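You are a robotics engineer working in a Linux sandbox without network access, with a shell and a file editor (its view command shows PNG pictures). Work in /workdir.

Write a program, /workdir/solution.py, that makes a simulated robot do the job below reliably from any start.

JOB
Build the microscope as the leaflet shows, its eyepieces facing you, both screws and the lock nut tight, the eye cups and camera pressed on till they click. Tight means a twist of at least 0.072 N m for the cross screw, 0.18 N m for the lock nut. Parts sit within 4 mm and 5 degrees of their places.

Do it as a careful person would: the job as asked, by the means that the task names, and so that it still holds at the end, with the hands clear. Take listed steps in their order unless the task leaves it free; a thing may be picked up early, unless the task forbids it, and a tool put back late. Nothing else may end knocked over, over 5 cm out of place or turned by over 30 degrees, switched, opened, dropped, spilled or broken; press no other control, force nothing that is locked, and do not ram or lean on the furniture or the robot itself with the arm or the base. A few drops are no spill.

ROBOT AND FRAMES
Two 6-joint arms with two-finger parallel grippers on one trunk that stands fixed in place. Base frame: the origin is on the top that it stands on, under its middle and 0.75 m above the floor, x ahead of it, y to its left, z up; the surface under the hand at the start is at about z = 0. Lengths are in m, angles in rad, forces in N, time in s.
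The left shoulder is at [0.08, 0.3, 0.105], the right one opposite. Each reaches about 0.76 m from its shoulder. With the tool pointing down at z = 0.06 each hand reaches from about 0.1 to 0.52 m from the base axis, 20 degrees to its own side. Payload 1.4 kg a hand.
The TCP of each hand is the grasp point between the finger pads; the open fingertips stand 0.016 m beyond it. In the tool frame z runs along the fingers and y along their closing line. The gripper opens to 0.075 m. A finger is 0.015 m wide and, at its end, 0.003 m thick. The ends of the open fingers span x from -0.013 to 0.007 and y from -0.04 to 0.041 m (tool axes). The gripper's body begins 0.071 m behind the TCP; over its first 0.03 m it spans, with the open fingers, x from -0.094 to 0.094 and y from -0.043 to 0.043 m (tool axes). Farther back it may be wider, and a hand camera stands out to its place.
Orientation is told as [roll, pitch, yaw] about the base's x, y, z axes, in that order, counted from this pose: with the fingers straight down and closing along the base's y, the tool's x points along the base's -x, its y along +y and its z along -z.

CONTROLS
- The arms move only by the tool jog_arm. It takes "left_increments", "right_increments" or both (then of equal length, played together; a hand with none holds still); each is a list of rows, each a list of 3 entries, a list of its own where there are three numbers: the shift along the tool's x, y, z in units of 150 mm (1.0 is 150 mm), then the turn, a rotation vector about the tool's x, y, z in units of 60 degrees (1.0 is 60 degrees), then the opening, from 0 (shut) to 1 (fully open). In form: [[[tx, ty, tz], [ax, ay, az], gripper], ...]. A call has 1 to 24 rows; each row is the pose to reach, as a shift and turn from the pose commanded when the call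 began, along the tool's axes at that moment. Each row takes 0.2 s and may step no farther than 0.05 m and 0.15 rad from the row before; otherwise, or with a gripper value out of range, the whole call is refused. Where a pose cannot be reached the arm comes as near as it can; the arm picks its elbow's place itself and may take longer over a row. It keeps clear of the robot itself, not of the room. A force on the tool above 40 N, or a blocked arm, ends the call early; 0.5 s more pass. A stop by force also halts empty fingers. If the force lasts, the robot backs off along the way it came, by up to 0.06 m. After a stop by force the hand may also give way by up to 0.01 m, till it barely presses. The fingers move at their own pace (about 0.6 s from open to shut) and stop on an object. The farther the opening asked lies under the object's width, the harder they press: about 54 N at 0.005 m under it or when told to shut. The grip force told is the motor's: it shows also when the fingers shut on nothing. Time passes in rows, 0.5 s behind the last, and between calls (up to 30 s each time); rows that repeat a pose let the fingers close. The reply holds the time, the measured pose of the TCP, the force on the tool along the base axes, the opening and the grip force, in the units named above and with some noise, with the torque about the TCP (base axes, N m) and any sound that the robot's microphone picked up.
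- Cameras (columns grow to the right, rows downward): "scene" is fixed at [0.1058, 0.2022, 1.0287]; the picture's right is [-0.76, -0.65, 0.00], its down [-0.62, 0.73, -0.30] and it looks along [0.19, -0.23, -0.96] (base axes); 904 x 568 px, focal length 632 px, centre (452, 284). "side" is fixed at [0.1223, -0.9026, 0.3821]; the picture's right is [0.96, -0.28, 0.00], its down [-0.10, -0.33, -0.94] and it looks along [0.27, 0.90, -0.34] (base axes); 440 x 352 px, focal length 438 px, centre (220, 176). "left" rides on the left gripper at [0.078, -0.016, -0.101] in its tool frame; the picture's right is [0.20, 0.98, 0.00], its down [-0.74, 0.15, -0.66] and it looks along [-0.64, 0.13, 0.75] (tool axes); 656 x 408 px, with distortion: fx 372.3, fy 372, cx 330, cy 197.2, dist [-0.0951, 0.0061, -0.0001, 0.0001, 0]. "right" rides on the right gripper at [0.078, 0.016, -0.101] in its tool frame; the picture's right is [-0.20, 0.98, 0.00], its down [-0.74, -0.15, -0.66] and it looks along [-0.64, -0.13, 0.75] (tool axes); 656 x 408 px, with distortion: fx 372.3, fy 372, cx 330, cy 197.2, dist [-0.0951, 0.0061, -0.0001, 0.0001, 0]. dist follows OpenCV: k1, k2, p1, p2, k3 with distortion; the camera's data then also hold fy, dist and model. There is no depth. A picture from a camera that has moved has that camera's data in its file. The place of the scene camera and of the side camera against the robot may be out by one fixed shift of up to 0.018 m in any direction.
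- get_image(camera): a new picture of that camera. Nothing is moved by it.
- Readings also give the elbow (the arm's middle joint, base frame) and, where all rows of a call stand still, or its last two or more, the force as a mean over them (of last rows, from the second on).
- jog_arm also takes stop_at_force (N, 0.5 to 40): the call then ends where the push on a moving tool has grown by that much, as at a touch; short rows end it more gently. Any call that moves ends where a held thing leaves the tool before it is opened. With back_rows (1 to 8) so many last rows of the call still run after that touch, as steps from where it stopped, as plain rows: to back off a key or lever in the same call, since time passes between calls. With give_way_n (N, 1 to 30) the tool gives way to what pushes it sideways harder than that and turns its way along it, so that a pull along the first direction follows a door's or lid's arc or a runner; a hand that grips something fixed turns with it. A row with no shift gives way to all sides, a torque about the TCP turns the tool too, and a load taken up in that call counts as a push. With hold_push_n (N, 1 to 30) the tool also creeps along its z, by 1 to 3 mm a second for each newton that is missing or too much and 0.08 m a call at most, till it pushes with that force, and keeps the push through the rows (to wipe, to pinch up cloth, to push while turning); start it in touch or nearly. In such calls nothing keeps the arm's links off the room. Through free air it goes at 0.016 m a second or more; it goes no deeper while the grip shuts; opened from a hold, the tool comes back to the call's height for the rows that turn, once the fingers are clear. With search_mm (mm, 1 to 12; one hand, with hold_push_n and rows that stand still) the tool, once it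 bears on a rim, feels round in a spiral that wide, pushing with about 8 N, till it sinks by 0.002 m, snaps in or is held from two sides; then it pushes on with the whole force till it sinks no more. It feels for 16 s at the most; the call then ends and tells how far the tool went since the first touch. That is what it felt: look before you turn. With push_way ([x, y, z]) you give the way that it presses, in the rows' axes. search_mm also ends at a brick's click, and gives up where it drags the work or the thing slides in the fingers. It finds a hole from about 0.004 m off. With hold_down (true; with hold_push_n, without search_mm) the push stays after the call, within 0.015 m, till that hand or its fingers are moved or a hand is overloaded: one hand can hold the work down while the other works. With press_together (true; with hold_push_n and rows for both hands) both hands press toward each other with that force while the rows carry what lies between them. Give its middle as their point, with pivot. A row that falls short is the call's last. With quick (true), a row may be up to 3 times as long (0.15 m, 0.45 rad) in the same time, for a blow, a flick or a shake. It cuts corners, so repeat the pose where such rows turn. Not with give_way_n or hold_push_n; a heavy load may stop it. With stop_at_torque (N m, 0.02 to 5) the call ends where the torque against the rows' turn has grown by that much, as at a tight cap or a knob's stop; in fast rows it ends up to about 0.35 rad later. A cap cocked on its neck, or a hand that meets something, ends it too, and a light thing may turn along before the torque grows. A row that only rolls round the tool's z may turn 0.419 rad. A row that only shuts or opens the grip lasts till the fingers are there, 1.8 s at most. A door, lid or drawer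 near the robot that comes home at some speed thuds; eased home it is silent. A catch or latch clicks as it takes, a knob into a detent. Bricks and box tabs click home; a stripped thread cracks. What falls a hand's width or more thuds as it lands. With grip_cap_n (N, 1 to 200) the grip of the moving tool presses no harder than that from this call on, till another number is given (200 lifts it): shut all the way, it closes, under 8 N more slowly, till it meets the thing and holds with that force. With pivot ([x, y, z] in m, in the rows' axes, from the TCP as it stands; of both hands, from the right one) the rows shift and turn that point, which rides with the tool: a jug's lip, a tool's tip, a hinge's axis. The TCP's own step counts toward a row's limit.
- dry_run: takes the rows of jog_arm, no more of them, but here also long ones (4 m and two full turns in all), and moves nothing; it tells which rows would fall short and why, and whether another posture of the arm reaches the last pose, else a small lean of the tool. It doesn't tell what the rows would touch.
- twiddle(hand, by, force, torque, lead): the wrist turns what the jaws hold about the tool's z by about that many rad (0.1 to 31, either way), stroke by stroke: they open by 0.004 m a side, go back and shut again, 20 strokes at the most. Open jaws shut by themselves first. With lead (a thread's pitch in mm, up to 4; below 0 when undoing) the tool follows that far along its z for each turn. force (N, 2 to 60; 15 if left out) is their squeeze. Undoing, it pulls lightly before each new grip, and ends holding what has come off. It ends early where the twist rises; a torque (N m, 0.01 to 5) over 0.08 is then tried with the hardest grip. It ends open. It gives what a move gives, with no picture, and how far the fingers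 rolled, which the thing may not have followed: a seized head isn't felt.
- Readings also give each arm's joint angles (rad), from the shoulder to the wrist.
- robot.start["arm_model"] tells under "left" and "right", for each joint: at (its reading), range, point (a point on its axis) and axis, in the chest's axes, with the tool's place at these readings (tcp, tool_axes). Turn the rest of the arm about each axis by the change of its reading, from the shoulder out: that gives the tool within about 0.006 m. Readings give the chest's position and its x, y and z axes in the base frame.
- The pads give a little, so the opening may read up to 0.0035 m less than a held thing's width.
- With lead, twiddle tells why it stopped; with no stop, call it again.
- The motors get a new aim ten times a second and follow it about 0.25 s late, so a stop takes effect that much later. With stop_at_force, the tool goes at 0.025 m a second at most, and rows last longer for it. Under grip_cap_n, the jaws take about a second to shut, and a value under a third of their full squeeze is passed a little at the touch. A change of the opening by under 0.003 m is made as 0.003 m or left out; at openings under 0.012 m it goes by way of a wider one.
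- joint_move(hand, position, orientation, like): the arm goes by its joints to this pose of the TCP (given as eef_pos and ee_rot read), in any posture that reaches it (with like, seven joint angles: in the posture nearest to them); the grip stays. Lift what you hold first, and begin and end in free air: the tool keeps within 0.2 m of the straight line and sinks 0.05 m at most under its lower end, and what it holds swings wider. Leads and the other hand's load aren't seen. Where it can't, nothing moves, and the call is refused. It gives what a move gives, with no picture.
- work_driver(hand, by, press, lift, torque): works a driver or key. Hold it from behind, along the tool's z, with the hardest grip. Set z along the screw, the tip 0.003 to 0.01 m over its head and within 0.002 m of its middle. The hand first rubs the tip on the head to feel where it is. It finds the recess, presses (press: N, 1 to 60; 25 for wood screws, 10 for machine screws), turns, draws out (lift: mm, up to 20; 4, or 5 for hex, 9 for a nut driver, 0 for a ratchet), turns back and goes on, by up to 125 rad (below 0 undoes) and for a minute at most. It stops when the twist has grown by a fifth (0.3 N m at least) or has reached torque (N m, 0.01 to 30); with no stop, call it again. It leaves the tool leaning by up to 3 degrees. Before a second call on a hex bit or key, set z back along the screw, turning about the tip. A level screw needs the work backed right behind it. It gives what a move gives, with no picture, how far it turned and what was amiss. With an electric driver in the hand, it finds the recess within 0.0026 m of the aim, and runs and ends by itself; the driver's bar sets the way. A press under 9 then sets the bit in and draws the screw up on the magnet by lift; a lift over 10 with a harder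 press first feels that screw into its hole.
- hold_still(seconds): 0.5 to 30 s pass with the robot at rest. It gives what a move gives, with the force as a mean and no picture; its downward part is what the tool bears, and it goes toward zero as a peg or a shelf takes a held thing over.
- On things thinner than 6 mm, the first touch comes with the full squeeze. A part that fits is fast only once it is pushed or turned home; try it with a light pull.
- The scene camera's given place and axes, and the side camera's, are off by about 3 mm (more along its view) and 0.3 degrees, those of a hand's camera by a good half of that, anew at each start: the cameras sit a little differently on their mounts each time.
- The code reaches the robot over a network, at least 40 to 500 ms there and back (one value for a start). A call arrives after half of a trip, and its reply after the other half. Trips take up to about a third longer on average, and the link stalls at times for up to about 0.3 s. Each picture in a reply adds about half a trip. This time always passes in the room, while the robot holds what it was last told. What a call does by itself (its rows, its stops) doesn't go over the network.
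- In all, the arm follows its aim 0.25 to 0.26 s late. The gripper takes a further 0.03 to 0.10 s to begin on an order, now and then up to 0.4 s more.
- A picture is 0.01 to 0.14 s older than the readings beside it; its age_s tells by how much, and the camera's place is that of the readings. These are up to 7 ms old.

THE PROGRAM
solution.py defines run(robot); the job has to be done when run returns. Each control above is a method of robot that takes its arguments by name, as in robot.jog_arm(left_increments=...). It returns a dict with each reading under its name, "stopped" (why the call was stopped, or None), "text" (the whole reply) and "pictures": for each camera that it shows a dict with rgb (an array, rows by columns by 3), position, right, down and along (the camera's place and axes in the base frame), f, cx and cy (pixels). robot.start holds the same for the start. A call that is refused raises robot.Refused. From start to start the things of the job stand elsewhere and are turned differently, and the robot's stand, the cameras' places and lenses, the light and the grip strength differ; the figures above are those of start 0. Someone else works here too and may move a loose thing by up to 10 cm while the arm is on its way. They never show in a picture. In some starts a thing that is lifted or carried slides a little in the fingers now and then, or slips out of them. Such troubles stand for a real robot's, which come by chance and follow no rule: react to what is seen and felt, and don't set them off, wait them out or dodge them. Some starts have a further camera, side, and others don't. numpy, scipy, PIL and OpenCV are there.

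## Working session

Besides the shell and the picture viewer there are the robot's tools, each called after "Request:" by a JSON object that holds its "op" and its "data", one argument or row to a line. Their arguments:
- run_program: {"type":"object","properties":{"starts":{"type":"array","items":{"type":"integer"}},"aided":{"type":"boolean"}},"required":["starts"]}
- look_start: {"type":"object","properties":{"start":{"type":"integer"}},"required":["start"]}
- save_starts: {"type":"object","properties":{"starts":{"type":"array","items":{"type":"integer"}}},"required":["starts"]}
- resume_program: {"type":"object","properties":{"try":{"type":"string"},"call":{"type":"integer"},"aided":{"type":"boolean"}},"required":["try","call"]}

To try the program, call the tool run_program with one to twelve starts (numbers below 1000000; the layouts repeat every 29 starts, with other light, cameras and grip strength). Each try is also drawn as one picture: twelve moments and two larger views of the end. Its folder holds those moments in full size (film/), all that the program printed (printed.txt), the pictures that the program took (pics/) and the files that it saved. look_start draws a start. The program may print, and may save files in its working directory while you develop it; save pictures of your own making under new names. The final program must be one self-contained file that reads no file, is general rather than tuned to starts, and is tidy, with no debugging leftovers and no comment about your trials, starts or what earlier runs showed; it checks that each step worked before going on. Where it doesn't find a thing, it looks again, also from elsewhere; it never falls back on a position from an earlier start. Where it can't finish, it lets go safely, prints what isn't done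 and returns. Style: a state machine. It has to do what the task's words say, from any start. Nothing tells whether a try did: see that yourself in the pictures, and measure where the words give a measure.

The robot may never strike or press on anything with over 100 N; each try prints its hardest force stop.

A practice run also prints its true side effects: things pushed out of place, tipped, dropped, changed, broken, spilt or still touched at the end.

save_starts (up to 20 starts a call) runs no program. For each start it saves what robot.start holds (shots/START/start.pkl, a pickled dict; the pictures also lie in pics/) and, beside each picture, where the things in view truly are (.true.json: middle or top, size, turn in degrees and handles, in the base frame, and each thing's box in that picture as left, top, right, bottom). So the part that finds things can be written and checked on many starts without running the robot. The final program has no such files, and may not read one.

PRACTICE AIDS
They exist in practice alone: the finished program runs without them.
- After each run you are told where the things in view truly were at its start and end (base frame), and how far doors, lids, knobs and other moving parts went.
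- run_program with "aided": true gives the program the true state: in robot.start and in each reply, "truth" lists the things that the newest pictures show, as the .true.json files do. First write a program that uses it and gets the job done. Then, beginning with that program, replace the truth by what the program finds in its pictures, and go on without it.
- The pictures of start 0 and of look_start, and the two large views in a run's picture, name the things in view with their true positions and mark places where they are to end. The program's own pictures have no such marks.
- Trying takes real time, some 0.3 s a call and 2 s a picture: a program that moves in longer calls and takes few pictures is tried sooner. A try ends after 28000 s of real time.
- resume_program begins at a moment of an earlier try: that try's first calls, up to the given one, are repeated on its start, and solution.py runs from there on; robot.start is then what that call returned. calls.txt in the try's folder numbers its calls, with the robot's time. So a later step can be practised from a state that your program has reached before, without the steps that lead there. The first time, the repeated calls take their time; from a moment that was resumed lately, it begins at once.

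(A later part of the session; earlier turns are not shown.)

```bash
cd /workdir; rm -rf /tmp/src_ctx14; cp -r src /tmp/src_ctx14; cat src/n_base.py; cat t50.py; cat fixes.py | head -40
```

```text
from m_turn import *
# ---------------------------------------------------------------------------------------------
# Turning the base on the table. The column, once screwed on, is the handle.

FACING_STEP = next(step for step in STEPS if step.name == "right screw")
BASE_RIM = np.array([(x, y, 12, 11) for x in np.linspace(-69.5, 69.5, 9) for y in np.linspace(-89.5, 89.5, 11)]) * MM


class Facing:
    LIFT = 7

    def __init__(self, hands, column):
        self.hands, self.world, self.base, self.column = hands, hands.world, hands.world.base, column
        self.loose = self.world.movable()
        self.planner = Planner(self.world, column, self.loose + self.world.built())
        options = [(self.cost(poses), poses) for poses in self.courses()]
        cost, self.poses = min(options, key=lambda option: option[0])
        self.stance, self.count = max(self.holds(), key=lambda hold: hold[1] + 0.05 * hold[0].grip.lean - hold[0].cost, default=(None, 0))
        note("facing", cost, len(self.poses), self.count, self.stance and desc(self.stance))
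        if cost == math.inf or self.count < min(4, len(self.poses)):
            raise Stuck("there is no room to turn the base")

    def courses(self):
        """Lists of poses by which the base first slides, then turns."""
        T, angle = self.base.T, misheading(self.base)
        for x in (0.32, 0.34, 0.36, np.clip(T[0, 3], 0.31, 0.37)):
            for dy in (0, -0.02, 0.02, -0.04, 0.04):
                way = np.array([x - T[0, 3], dy, 0])
                slid = [pose(way * s) @ T for s in np.linspace(0, 1, round(norm(way) / 0.01) + 1)]
                for turn in [angle] + [angle - math.copysign(2 * math.pi, angle)] * (abs(angle) > 2.5):
                    yield slid + [slid[-1] @ rz(a) for a in np.linspace(0, turn, int(abs(turn) / 0.08) + 2)[1:]]

    def swept(self, poses):
        return np.vstack([moved(T, BASE_RIM) for T in poses[::-2]])

    def cost(self, poses):
        balls = self.swept(poses)
        room = min(self.world.table.distances(balls[:, :3] + UP * 0.015).min() - 0.011,
                   *(shape.distance(apply(inv(T), balls[:, :3])).min() - 0.011 for shape, T in self.planner.others + ROBOT))
        return math.inf if room < 6 * MM else sum(touches(thing, balls, 0.012) for thing in self.loose) + 0.05 * len(poses) + 0.03 / room

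    def holds(self):
        """The stances at the column with nearly level fingers, each with the number of poses that the hand can follow."""
        near, back = Planner(self.world, self.column, self.loose), inv(self.base.T)

        def free(stance, T):
            return self.planner.allows(stance, [T @ back @ X for X in stance.poses[-4::3]])

        for hand in HANDS:
            for grip in (grip for grip in near.grips if grip.lean > 40 and grip.T[2, 3] < 0.1):
                for option in near.reaches(hand, self.column.T, grip, UP * MM):
                    stance = near.stance(hand, self.column.T, grip, UP * MM, [option])
                    if stance:
                        yield stance.against(self.column), next((k for k, T in enumerate(self.poses) if not free(stance, T)), len(self.poses))

    def clearing(self):
        """An errand that takes a part out of the way of the base or the hand, if one is in it."""
        tool, held = self.world.tools[self.stance.hand], self.column.local @ self.stance.grip.T
        balls = np.vstack([self.swept(self.poses)] + [tool.balls(tool.rough_joints(T @ held), self.stance.opening) for T in self.poses[:self.count:2]])
        things = [thing for thing in self.loose if touches(thing, balls, 0.01)]
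        errand = removal(self.world, things, balls)
        if things and not errand:
            raise Stuck("there is no room to turn the base")
        return errand

    def stroke(self):
        """Takes the base as far along its course as the hand can go, bearing a part of its weight."""
        base, seat = self.base, self.column.local
        arm = self.hands.seize(self.column, self.stance)
        self.column.reset(base, seat, self.column.play)
        held, way = inv(base.T) @ arm.tool.T, base.T[:3, :3].T @ self.stance.way
        poses = [between(A, B, s) for A, B in zip(self.poses, self.poses[1:self.count]) for s in (0.5, 1)]
        rows = [arm.command(T @ held, UP * min(2 + 2 * k, self.LIFT)) for k, T in enumerate(self.poses[:1] * 2 + poses)]
        arm.play(rows + rows[-1:])
        note("base turned", arm.tool.width, arm.force, np.array(arm.reply[arm.hand + "_wrist_torque"]), twist(inv(self.poses[self.count - 1] @ held) @ arm.tool.T))
        T = arm.tool.T @ inv(held)
        base.put(shift(*T[:2, 3], 0) @ rz(yaw_of(T)), 4 * MM, 4)
        arm.glide([base.T @ held] * 2)
        arm.grip(self.stance.opening)
        arm.glide([pose(base.T[:3, :3] @ way * self.stance.standoff) @ arm.tool.T], 8 * MM)
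        self.hands.look(arm.hand)
        view = self.hands.inspect(base.T[:3, 3], lambda ray: ray[2], arm.hand, (0.3, 0.35, 0.26))
        if not view.shows(base):
            self.world.seek(view, base, self.poses[:self.count], base.nudged())
        if not view.shows(base):
            raise Lost(base)
# offline whole-job plan with an ideal robot from a survey checkpoint: t50.py 63_29 ...
from dev import *
import dev,glob,sys,o_job,k_hands,l_fit,m_turn,n_base,j_arm
LOG=[]
def nt(*a):
    if a[0] in('errand','errand staging','TROUBLE','facing','swing','pressing','straighten'): LOG.append(' '.join(map(fmt,a)))
for m in MODS:
    if hasattr(sys.modules[m],'note'): sys.modules[m].note=nt
class All(dict):
    def get(s,k,d=None): return 1.0
class FV:
    quality=All(); amount=All()
    def shows(s,t): return True
    def lacks(s,t,q=0): return False
def play(a,goals,**o):
    a.aim=a.told=goals[-1] if len(goals) else a.aim; a.tool.read(a.told); a.reply=dict(a.reply,stopped=None); return True
def grip(a,opening,cap=None,then=(),**o):
    a.opening=opening; a.tool.width=max(opening,W[0]-1.5*MM if opening<W[0] else 0); a.play([a.aim,*then]); return a.tool.width
W=[0]
_seize=Hands.seize
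def seize(H,t,st): W[0]=st.grip.width; return _seize(H,t,st)
_travel=Arm.travel
def travel(a,q,opening=None,floor=0.0):
    _travel(a,q,opening,floor)
    if not a.held: a.tool.width=a.opening
Arm.play,Arm.grip,Hands.seize,Arm.travel=play,grip,seize,travel
Hands.look=lambda H,*a,**k: FV()
Hands.vouches=lambda H,v,t: True
Hands.look_round=lambda H: None
Hands.find=lambda H,*a: None
def insert(F):
    a,s=F.arm,F.step; F.world.clicked=False
    a.travel(a.joints_for(F.goal(s.depth+HOVER))); a.glide([F.goal(s.short)])
Fitting.insert=insert
def trun(T,again):
    sw=T.plan(); LOG.append('turn %s %.0f'%(sw.hand,sw.size/DEG))
    if sw.size<10*DEG: raise Stuck('no room to turn')
    T.arm=T.hands.use(sw.hand); T.approach(sw,0.0); T.leave(sw,0.0)
Turning.run=trun
def push(P,aside): P.hands.world.clicked=True; return aside
Pressing.push=push
def ck(job):
    if job.state==job.accept and job.step.spins: job.fitted.reset(job.carrier,job.step.seat.copy(),np.eye(6)*1e-8)
    if job.trouble and job.state in(job.recover,job.give_up) and not hasattr(job,'saved'):
        job.saved=1; os.makedirs('off/ck',exist_ok=True); Pk(open(f'off/ck/{job.tag}.pkl','wb')).dump(job)
o_job.checkpoint=ck
def ex(H,t,step,skipped=0):
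    if step.spins: t.reset(t.parent,step.seat.copy(),np.eye(6)*1e-8)
    for b in H.world.built():
        if b.parent and b.doubt(b.parent)[5,5]>1e-3: b.reset(b.parent,b.local,np.eye(6)*1e-8)
    return 1.0
Hands.examine=ex
def first(r):
    ns=sorted(int(os.path.basename(f)[:-4]) for f in glob.glob(rundir(r)+'/ck/*.pkl')); return restore(f'{rundir(r)}/ck/{ns[0]}.pkl')
ALL=[f'59_{s}' for s in (6,8,9,10,11,12,13,14)]+[f'63_{s}' for s in (29,30,31,32,33,34,36,44,45,46,47)]+[f'64_{s}' for s in range(48,58)]
if __name__=='__main__':
    v='-v' in sys.argv; args=[a for a in sys.argv[1:] if a!='-v']
    for r in ALL[0::2] if args==['a'] else ALL[1::2] if args==['b'] else args:
        J=first(r); J.tag=int(r.split('_')[1]); LOG.clear(); t0=time.process_time()
        J.robot=RR
        miss=[t.kind.name for t in J.world.things[:-3] if not t.known]
        with contextlib.redirect_stdout(io.StringIO()): J.run()
        er=[l for l in LOG if l.startswith('errand')]
        print(r,'layout',J.tag%29,'built',len(J.built)-1,'errands',len(er),'missing',miss,'cpu %.0f'%(time.process_time()-t0),[l for l in LOG if l.startswith('turn')],flush=True)
        for l in LOG:
            if v or l.startswith(('TROUBLE','errand staging')): print('    ',l[:200],flush=True)
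from dev import *
def old(x,rob):
    H,built,st=x; J=Job.__new__(Job); J.hands,J.world,J.built,J.troubles,J.errands=H,H.world,built,0,0
    built['column'].reset(H.world.base,STEPS[3].seat.copy(),loosely(COLUMN.shape,.1*MM,.05))
    J.errand=Errand.__new__(Errand); J.errand.thing=st; J.state=J.turn
    st.reset(H.world.base,STEPS[4].seat@mm(0,0,5),loosely(SCREW.shape,.2*MM,.05))
    return J
def again(J,rob):
    J.state,J.troubles,J.errands,J.robot=J.plan,0,0,rob; J.__dict__.setdefault('tries',collections.Counter()); J.__dict__.setdefault('undone',[])
def head1(J,rob):
    again(J,rob); w=J.world
    h=next(t for t in w.things if t.kind is HEAD); h.local=h.local@mm(0,-6.5,0)
    J.built['zoom barrel'].local=STEPS[11].seat.copy()
def truthlog(rob):
    l0=Hands.look
    def look(H,*a,**k):
        v=l0(H,*a,**k); s=[f"{t['name']} {t['centre']} {t['yaw']} {t['tilt']}" for t in rob.truth or [] if any(x in t['name'] for x in('cup','camera','head')) and t['centre'][2]>0.2]
        if s: note('   T',s)
        return v
    Hands.look=look
def head2(J,rob):
    head1(J,rob); truthlog(rob)
def cam1(J,rob):
    again(J,rob); truthlog(rob); J.tries.clear(); J.state=J.press
```

```bash
cd /workdir && wc -l src/*.py && cat src/a_geom.py src/c_parts.py
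```

```text
   129 src/a_geom.py
   187 src/b_shape.py
   208 src/c_parts.py
   216 src/d_picture.py
   127 src/e_kin.py
   184 src/f_belief.py
   280 src/g_world.py
   266 src/h_find.py
   138 src/h_space.py
   392 src/i_plan.py
   162 src/j_arm.py
   312 src/k_hands.py
   239 src/l_fit.py
   152 src/m_turn.py
    86 src/n_base.py
   252 src/o_job.py
  3330 total
import collections
import contextlib
import copy
import functools
import itertools
import math

import cv2
import numpy as np

MM = 1e-3
DEG = math.pi / 180


# ---------------------------------------------------------------------------------------------
# Poses are 4 x 4 matrices.

def rotation(v):
    return cv2.Rodrigues(np.array(v, float))[0]


def rotvec(R):
    v = np.array([R[2, 1] - R[1, 2], R[0, 2] - R[2, 0], R[1, 0] - R[0, 1]]) / 2
    sine, cosine = np.linalg.norm(v), (R[0, 0] + R[1, 1] + R[2, 2] - 1) / 2
    if sine < 1e-4 and cosine < 0:
        return cv2.Rodrigues(np.array(R[:3, :3]))[0].ravel()
    return v * math.atan2(sine, cosine) / sine if sine > 1e-12 else v


def pose(p=(0, 0, 0), R=None):
    T = np.eye(4)
    T[:3, 3] = p
    if R is not None:
        T[:3, :3] = R
    return T


def shift(x, y, z):
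    return pose((x, y, z))


def mm(x, y, z):
    return pose((x * MM, y * MM, z * MM))


def rx(a):
    c, s = math.cos(a), math.sin(a)
    return np.array([[1, 0, 0, 0], [0, c, -s, 0], [0, s, c, 0], [0, 0, 0, 1]])


def ry(a):
    c, s = math.cos(a), math.sin(a)
    return np.array([[c, 0, s, 0], [0, 1, 0, 0], [-s, 0, c, 0], [0, 0, 0, 1]])


def rz(a):
    c, s = math.cos(a), math.sin(a)
    return np.array([[c, -s, 0, 0], [s, c, 0, 0], [0, 0, 1, 0], [0, 0, 0, 1]])


def inv(T):
    return pose(-T[:3, :3].T @ T[:3, 3], T[:3, :3].T)


def apply(T, points):
    return np.asarray(points) @ T[:3, :3].T + T[:3, 3]


def moved(T, balls):
    """Rows of x, y, z and radius, carried by a pose."""
    return np.hstack([apply(T, balls[:, :3]), balls[:, 3:]])


def nudge(x):
    """The pose made of a shift x[:3] and a rotation vector x[3:]."""
    return pose(x[:3], rotation(x[3:]))


def twist(T):
    """The inverse of nudge."""
    return np.r_[T[:3, 3], rotvec(T)]


def adjoint(T):
    """Carries small motions from the frame T into the frame that T is given in."""
    R, (x, y, z) = T[:3, :3], T[:3, 3]
    A = np.zeros((6, 6))
    A[:3, :3] = A[3:, 3:] = R
    A[:3, 3:] = np.array([[0, -z, y], [z, 0, -x], [-y, x, 0]]) @ R
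    return A


def between(A, B, share):
    return A @ nudge(twist(inv(A) @ B) * share)


def unit(v):
    return v / np.maximum(np.linalg.norm(v, axis=-1, keepdims=True), 1e-12)


def norm(v):
    return float(np.linalg.norm(v))


def wrap(a, period=2 * math.pi):
    return (a + period / 2) % period - period / 2


def yaw_of(T):
    return math.atan2(T[1, 0] - T[0, 1], T[0, 0] + T[1, 1])


def angle_between(a, b):
    return math.atan2(norm(np.cross(a, b)), float(np.dot(a, b)))


def turn_onto(a, b):
    """The least rotation that takes the direction a to the direction b."""
    return pose(R=rotation(unit(np.cross(a, b)) * angle_between(a, b)))


def about(point, T):
    """The rotation T carried out about a point."""
    return pose(point) @ T @ pose(-np.asarray(point))


def spread(metres, degrees):
    """A covariance of shifts and turns, from one or three deviations for each."""
    return np.diag(np.r_[np.broadcast_to(metres, 3), np.broadcast_to(degrees, 3) * DEG] ** 2)
from b_shape import *
# ---------------------------------------------------------------------------------------------
# The kit. Each part stands on its z = 0; its front is toward -y.

UP = np.array([0.0, 0, 1])
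DOWN = np.diag([-1.0, 1, -1, 1])
LEANS = (0, 10, 20, 27, 33, 39, 45, 51, 57, 64, 72)
SIDES, ENDS, ROUND = (90, -90), (0, 180), range(0, 360, 30)


class Grip:
    """The tool's pose in a part's frame, and the width between the pads. They shut on a soft part only by squash.

    axis is the frame of the pinched piece, where that is round. Fingers that come askew turn the part into the grip squared.
    Shut fingers don't hold the part but draw it along by pull."""

    def __init__(self, T, width, cost, lean, spot, squash, axis):
        self.T, self.width, self.cost, self.lean, self.spot, self.squash, self.axis = T, width, cost, lean, spot, squash, axis
        self.squared = self.pull = None

    @property
    def held(self):
        return self.squared or self

    def shifted(self, T, **changes):
        grip = copy.copy(self)
        vars(grip).update(changes, T=T)
        return grip


def pinch(point, headings, width, cost=0.0, spots=((-1, 6),), leans=LEANS, frame=np.eye(4), squash=0.0):
    """Grips that close on a point of a part. A heading is the way the fingers lean; they close across it.

    A spot is the place (x, z) on the pads, in the tool frame, that meets the point."""
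    return [Grip(frame @ mm(*point) @ rz(heading * DEG) @ ry(-lean * DEG) @ DOWN @ rz(flip) @ mm(-x, 0, -z),
                 width * MM, cost + 0.01 * z, lean, np.array([x, 0, z]) * MM, squash * MM, frame @ mm(*point) if headings is ROUND else None)
            for heading in headings for lean in leans for flip in (0, math.pi) for x, z in spots]


class Kind:
    """A kind of thing: its shape, how many turns leave it alike (0: all), its mass and its grips.

    gap is how near the fingers may come to other things when they take it."""

    def __init__(self, name, solids, folds, mass=0.0, grips=(), step=1.5, rests=(np.eye(4),), gap=0.8, blur=0.35):
        self.name, self.shape, self.folds, self.mass, self.gap = name, Shape(solids, step, blur), folds, mass, gap * MM
        self.grips, self.rests, self.colour = list(grips), rests, solids[0].colour
        self.colours = [2 * solid.colour + side for solid in solids[:2] for side in (0, 1)]
        self.turns = [rz(2 * math.pi * k / (folds or 24)) for k in range(folds or 24)]
        self.skin = np.vstack([solid.skin(6 * self.shape.step) for solid in solids])
        self.sizes = np.array([0.12 if self.colour in (STEEL, PINE) else 0.55, 2.0]) * self.shape.radius


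def dots(z, d, x, y=0):
    """A pair of dark holes in a face."""
    return [Solid(BLACK, (z - 1, z + 0.05), d=d, at=(s * x, y), weight=3, ends=(1,)) for s in (1, -1)]


def sleeve(colour, height):
    return Solid(colour, (0, height), box=(36, 32), hole=(24.5, 20.5), bevel=0.6)


TIPS = ((0, 12), (4, 12.5), (-3, 12.5))
CORNERS_OF_PADS = ((0, 13), (4, 13.5), (-3, 13.5))
LYING = mm(0, 0, 2.5) @ ry(83.5 * DEG)
OCULAR = mm(0, -43.5, 52) @ rx(45 * DEG)

BASE = Kind("base", [
    Solid(WHITE, (2.7, 18), box=(160, 200), corner=10.5, bevel=1.1),
    Solid(WHITE, (18, 21), d=69.5, bore=60.4, at=(0, -30), weight=0.5),
    Solid(WHITE, (18, 21), box=(91, 47), hole=(84.4, 40.3), at=(0, 60), weight=0.5), *dots(18, 4.2, 32, 60),
    *(Solid(GREY, (18, 28.8), d=5, at=(x, -6), bevel=1) for x in (46, -46))], 1, 1.0, step=2.5)
DISC = Kind("stage disc", [Solid(BLACK, (0, 7), d=60, bevel=0.5), Solid(BLACK, (3.1, 6.5), d=60.1, ends=(-1,))], 0, 0.03,
            pinch((0, 0, 4), [0], 60, spots=((0, 13.7), (4, 14), (-3, 14))))
CLIP = Kind("stage clip", [
    Solid(STEEL, (0, 17), d=12, bevel=0.4), Solid(BLACK, (16, 17.05), d=4.8, weight=2, ends=(1,)),
    Solid(STEEL, (7.4, 8.2), box=(29, 8.1), at=(19.5, 0), ends=(1,))], 1, 0.01,
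    pinch((0, 0, 11), ENDS, 12, spots=((0, 9),)) + pinch((0, 0, 14), ROUND, 12, 0.3, TIPS[:1])
    + pinch((25, 0, 7.8), ENDS, 8.1, 1.5, TIPS[:1]), step=1)
COLUMN = Kind("column", [
    Solid(STEEL, (0, 8), box=(84, 40), bevel=0.3, ends=(1,)), Solid(STEEL, (8, 165.5), box=(24, 20), bevel=0.4),
    Solid(STEEL, (165.5, 178.6), d=7.5, bevel=0.8), *dots(8, 5.2, 32)], 2, 0.4,
    [g for z, cost in ((150, 1.2), (115, 0.9), (80, 0.2), (50, 0))
     for g in pinch((0, 0, z), [0], 20, cost) + pinch((0, 0, z), [90], 24, cost)], step=2)
SCREW = Kind("screw", [Solid(STEEL, (0, 15), d=5, bevel=0.6), Solid(STEEL, (15, 18.9), d=8.6, bevel=0.9)], 0, 0.004,
             pinch((0, 0, 16.7), [0], 8.6, spots=CORNERS_OF_PADS, leans=LEANS + (83.5, 95, 105, 115, 125, 135))
             + pinch((9.4, 0, 3.2), [90], 19, 2.0, ((0, 13.8), (5, 14.2), (-4, 14.2)), frame=inv(LYING)),
             step=0.8, rests=[LYING], gap=-0.3, blur=0.9)
LONG = Kind("long spacer", [sleeve(BLACK, 70)], 2, 0.06,
            [g for ahead in (0, -8) for g in pinch((ahead, 0, 60), [0], 32) + pinch((0, ahead, 60), [90], 36)])
LAMP = Kind("ring lamp", [
    sleeve(GREY, 20), Solid(GREY, (0, 13.5), box=(22, 32), at=(0, -31.5), bevel=0.5),
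    Solid(GREY, (0, 16), d=90, bore=56, at=(0, -90), bevel=0.5),
    Solid(YELLOW, (15, 16.1), d=78, bore=68, at=(0, -90), weight=0.6)], 1, 0.15,
    [g for y in (-4, -10) for g in pinch((0, y, 13), SIDES, 36, spots=((0, 9),), leans=LEANS + (16, 24))]
    + [g for x in (36.5, -36.5) for g in pinch((x, -90, 10), SIDES, 17, 1.0, ((0, 10),))]
    + pinch((0, -126.5, 10), ENDS, 17, 1.5, ((0, 10),)), step=2)
SHORT = Kind("short spacer", [sleeve(RED, 20)], 2, 0.02,
             [g for ahead in (0, -8) for point, heading, width in (((ahead, 0, 13), 0, 32), ((0, ahead, 13), 90, 36))
              for g in pinch(point, [heading], width, spots=((-1, 9),))])
FOCUS = Kind("focus arm", [
    sleeve(WHITE, 50), Solid(WHITE, (0, 46), box=(38, 39), at=(0, -36.7), bevel=3),
    Solid(WHITE, (0, 15.8), d=64, bore=51, at=(0, -90), bevel=0.5),
    *(Solid(BLACK, (18.8, 33), d=32.4, frame=mm(0, -36.8, 24.3) @ ry(a * DEG), bevel=1) for a in SIDES)], 1, 0.25,
    pinch((0, -37, 27), SIDES, 66, spots=((-1, 4),)) + pinch((0, -2, 38), SIDES, 36, 0.2))
NUT = Kind("lock nut", [Solid(BLACK, (0, 17), d=32.3, bevel=1)], 0, 0.02, pinch((0, 0, 9), [0], 32, spots=((0, 11),)))
BARREL = Kind("zoom barrel", [
    Solid(BLACK, (0, 43.7), d=49.3, bevel=1), Solid(WHITE, (43.7, 56), d=58.3, bevel=0.5),
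    Solid(BLACK, (56, 74.2), d=58.6, bevel=0.3), Solid(WHITE, (74.2, 91.5), d=58.3, bevel=2),
    Solid(STEEL, (91.5, 101.8), d=35.8, bevel=1), Solid(LENS, (101, 101.9), d=23.7, ends=(1,))], 0, 0.3,
    pinch((0, 0, 78), [0], 58))
HEAD = Kind("binocular head", [
    Solid(WHITE, (0, 37.8), box=(56.5, 52.5), at=(0, 6.5), bevel=2), Solid(STEEL, (37.8, 47.7), d=20, at=(0, 14.5), bevel=1),
    Solid(WHITE, (-48, -28), box=(92, 27), frame=OCULAR, bevel=2), Solid(WHITE, (0, 18), box=(56.4, 20), at=(0, -23.5), bevel=1),
    *(Solid(BLACK, (-28, 0), d=28.2, bore=23.6, at=(x, 0), frame=OCULAR, bevel=0.3) for x in (31, -31))], 1, 0.25,
    pinch((0, 18, 27), SIDES, 56) + pinch((0, 14.5, 43.5), ROUND, 20, 0.5, TIPS[:1])
    + [g for x in (31, -31) for g in pinch((x, 0, -14), ROUND, 28.2, 2.5, leans=(0, 20, 39, 57, 75, 90), frame=OCULAR)])
EYEPIECE = Kind("eyepiece", [
    Solid(STEEL, (0, 20), d=23, bevel=0.6), Solid(BLACK, (20, 44.3), d=27.6, bevel=1.2),
    Solid(YELLOW, (25.2, 27.8), d=27.9, weight=0.5), Solid(LENS, (43, 44.5), d=18, ends=(1,))], 0, 0.03,
    pinch((0, 0, 34), [0], 27.6))
CUP = Kind("eye cup", [Solid(BLUE, (0, 16), d=34, bore=27.7, bevel=1), Solid(BLUE, (10, 12), d=28.6, bore=19.6)], 0, 0.01,
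           pinch((0, 0, 9), [0], 34, spots=((0, 10),), squash=2.7), blur=0.6)
TUBE = Kind("camera tube", [Solid(STEEL, (0, 33.7), d=30, bevel=1), Solid(BLACK, (33.7, 41), d=21.6, bevel=1)], 0, 0.04,
            pinch((0, 0, 23), [0], 30))
CAMERA = Kind("camera", [
    Solid(BLUE, (8, 44.5), box=(40.6, 40.6), bevel=2), Solid(BLACK, (0, 8), d=30, bevel=0.5),
    Solid(BLACK, (43, 44.6), box=(15.8, 5.7), weight=2, ends=(1,))], 2, 0.05,
    pinch((0, 0, 30), (0, 90), 40) + pinch((0, 0, 36), (0, 90), 40, 0.1, leans=(51, 57, 61)))

BLOCK = Kind("wooden block", [Solid(PINE, (0, 11.3), box=(64, 24), bevel=0.4), *dots(11.3, 4.9, 18)], 2)
LEAFLET = Kind("leaflet", [Solid(PAPER, (0, 297), box=(2, 420), frame=ry(30 * DEG)),
                           Solid(PAPER, (0, 1.5), box=(150, 420), at=(80, 0), weight=0)], 1, step=6)
POLE = Solid(BLACK, (0, 900), d=50)
STAND = Shape([Solid(BLACK, (0, 40), d=120), POLE], 50)
ARM_FOOT = Shape([Solid(BLACK, (0, 22), box=(80, 204)), Solid(BLACK, (0, 150), d=110)], 50)
FOOT_ZONE = Shape([Solid(BLACK, (0, 58), box=(66, 202)), Solid(BLACK, (0, 116), d=126)], 50)


class Thread:
    """A thread's travel in its turns, the twist that shows it is tight, the squeeze, and the fingertips' height on its head."""

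    TURNS = 6

    def __init__(self, travel, twist, squeeze, over):
        self.travel, self.twist, self.squeeze, self.over = travel * MM, twist, squeeze, over * MM

    def advance(self, angle):
        """How far the head goes down when the hand swings by an angle, of which the pads lose a little."""
        return self.travel * max(angle - 1 * DEG, 0) / (2 * math.pi * self.TURNS)


class Step:
    """A part's place on another one, how deep it goes into or over it, and how far short the hand may let go.

    A part that spins is free to turn in its seat. One with a tilt goes in edge first."""

    def __init__(self, name, kind, carrier, seat, depth, short=0.0, thread=None, clicks=False, spins=False, tilt=0.0):
        self.name, self.kind, self.carrier, self.seat, self.tilt = name, kind, carrier, seat, tilt * DEG
        self.depth, self.short, self.thread, self.clicks, self.spins = depth * MM, short * MM, thread, clicks, spins
        self.highest = thread.travel + 4 * MM if thread else 3.5 * MM if clicks else 2.2 * MM
        self.play = spread(0.25 * MM, np.array([0.3, 0.3, 4 if spins else 0.7 if kind.folds else 0.1]))

    def offset(self, thing):
        """How far a thing on the carrier is off its place."""
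        return min((twist(inv(self.seat @ turn) @ thing.local) for turn in self.kind.turns), key=lambda x: abs(x[5]))

    def place(self, thing, carrier):
        """Takes a part to lie about as it does when it is let go in its seat."""
        A = adjoint(pose(thing.shape.centre))
        doubt = A @ spread(1.5 * MM, np.array([2, 2, 3 if self.kind.folds else 0.1])) @ A.T
        thing.reset(carrier, self.seat @ shift(0, 0, self.thread.travel if self.thread else 0), doubt)
        thing.known, thing.play = True, self.play

    def is_home(self, thing):
        offset = self.offset(thing)
        return offset[2] < self.highest and norm(offset[:2]) < 3 * MM and norm(offset[3:5]) < (12 if self.thread else 4) * DEG

    def seat_in_belief(self, thing):
        """Takes a part to sit as it should. One that spins keeps the heading that was seen."""
        heading, doubt = 0.0, self.play.copy()
        if self.spins:
            heading, doubt[5, 5] = self.offset(thing)[5], thing.doubt(thing.parent)[5, 5]
        thing.reset(thing.parent, self.seat @ rz(heading), doubt)


SWING = math.atan2(24, 46)
STEPS = [
    Step("stage disc", DISC, "base", mm(0, -30, 18), 3, 2.3, tilt=4),
    Step("left clip", CLIP, "base", mm(-46, -6, 18) @ rz(-SWING), 11, spins=True),
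    Step("right clip", CLIP, "base", mm(46, -6, 18) @ rz(math.pi + SWING), 11, spins=True),
    Step("column", COLUMN, "base", mm(0, 60, 18), 3),
    Step("left screw", SCREW, "base", mm(-32, 60, 11), 15, 7.5, Thread(5, 0.08, 55, -1.6)),
    Step("right screw", SCREW, "base", mm(32, 60, 11), 15, 7.5, Thread(5, 0.08, 55, -1.6)),
    Step("long spacer", LONG, "column", mm(0, 0, 8), 157.5),
    Step("ring lamp", LAMP, "column", mm(0, 0, 78), 87.5),
    Step("short spacer", SHORT, "column", mm(0, 0, 98), 67.5),
    Step("focus arm", FOCUS, "column", mm(0, 0, 118), 47.5),
    Step("lock nut", NUT, "column", mm(0, 0, 168), 10.6, 9, Thread(9, 0.2, 25, 4)),
    Step("zoom barrel", BARREL, "focus arm", mm(0, -90, -28), 44),
    Step("binocular head", HEAD, "zoom barrel", mm(0, 0, 91.7), 10, spins=True),
    Step("left eyepiece", EYEPIECE, "binocular head", OCULAR @ mm(-31, 0, -20), 20),
    Step("right eyepiece", EYEPIECE, "binocular head", OCULAR @ mm(31, 0, -20), 20),
    Step("left eye cup", CUP, "binocular head", OCULAR @ mm(-31, 0, 16), 8, clicks=True),
    Step("right eye cup", CUP, "binocular head", OCULAR @ mm(31, 0, 16), 8, clicks=True),
    Step("camera tube", TUBE, "binocular head", mm(0, 14.5, 37.8), 10),
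    Step("camera", CAMERA, "binocular head", mm(0, 14.5, 71.5), 7.5, clicks=True, spins=True),
]
```

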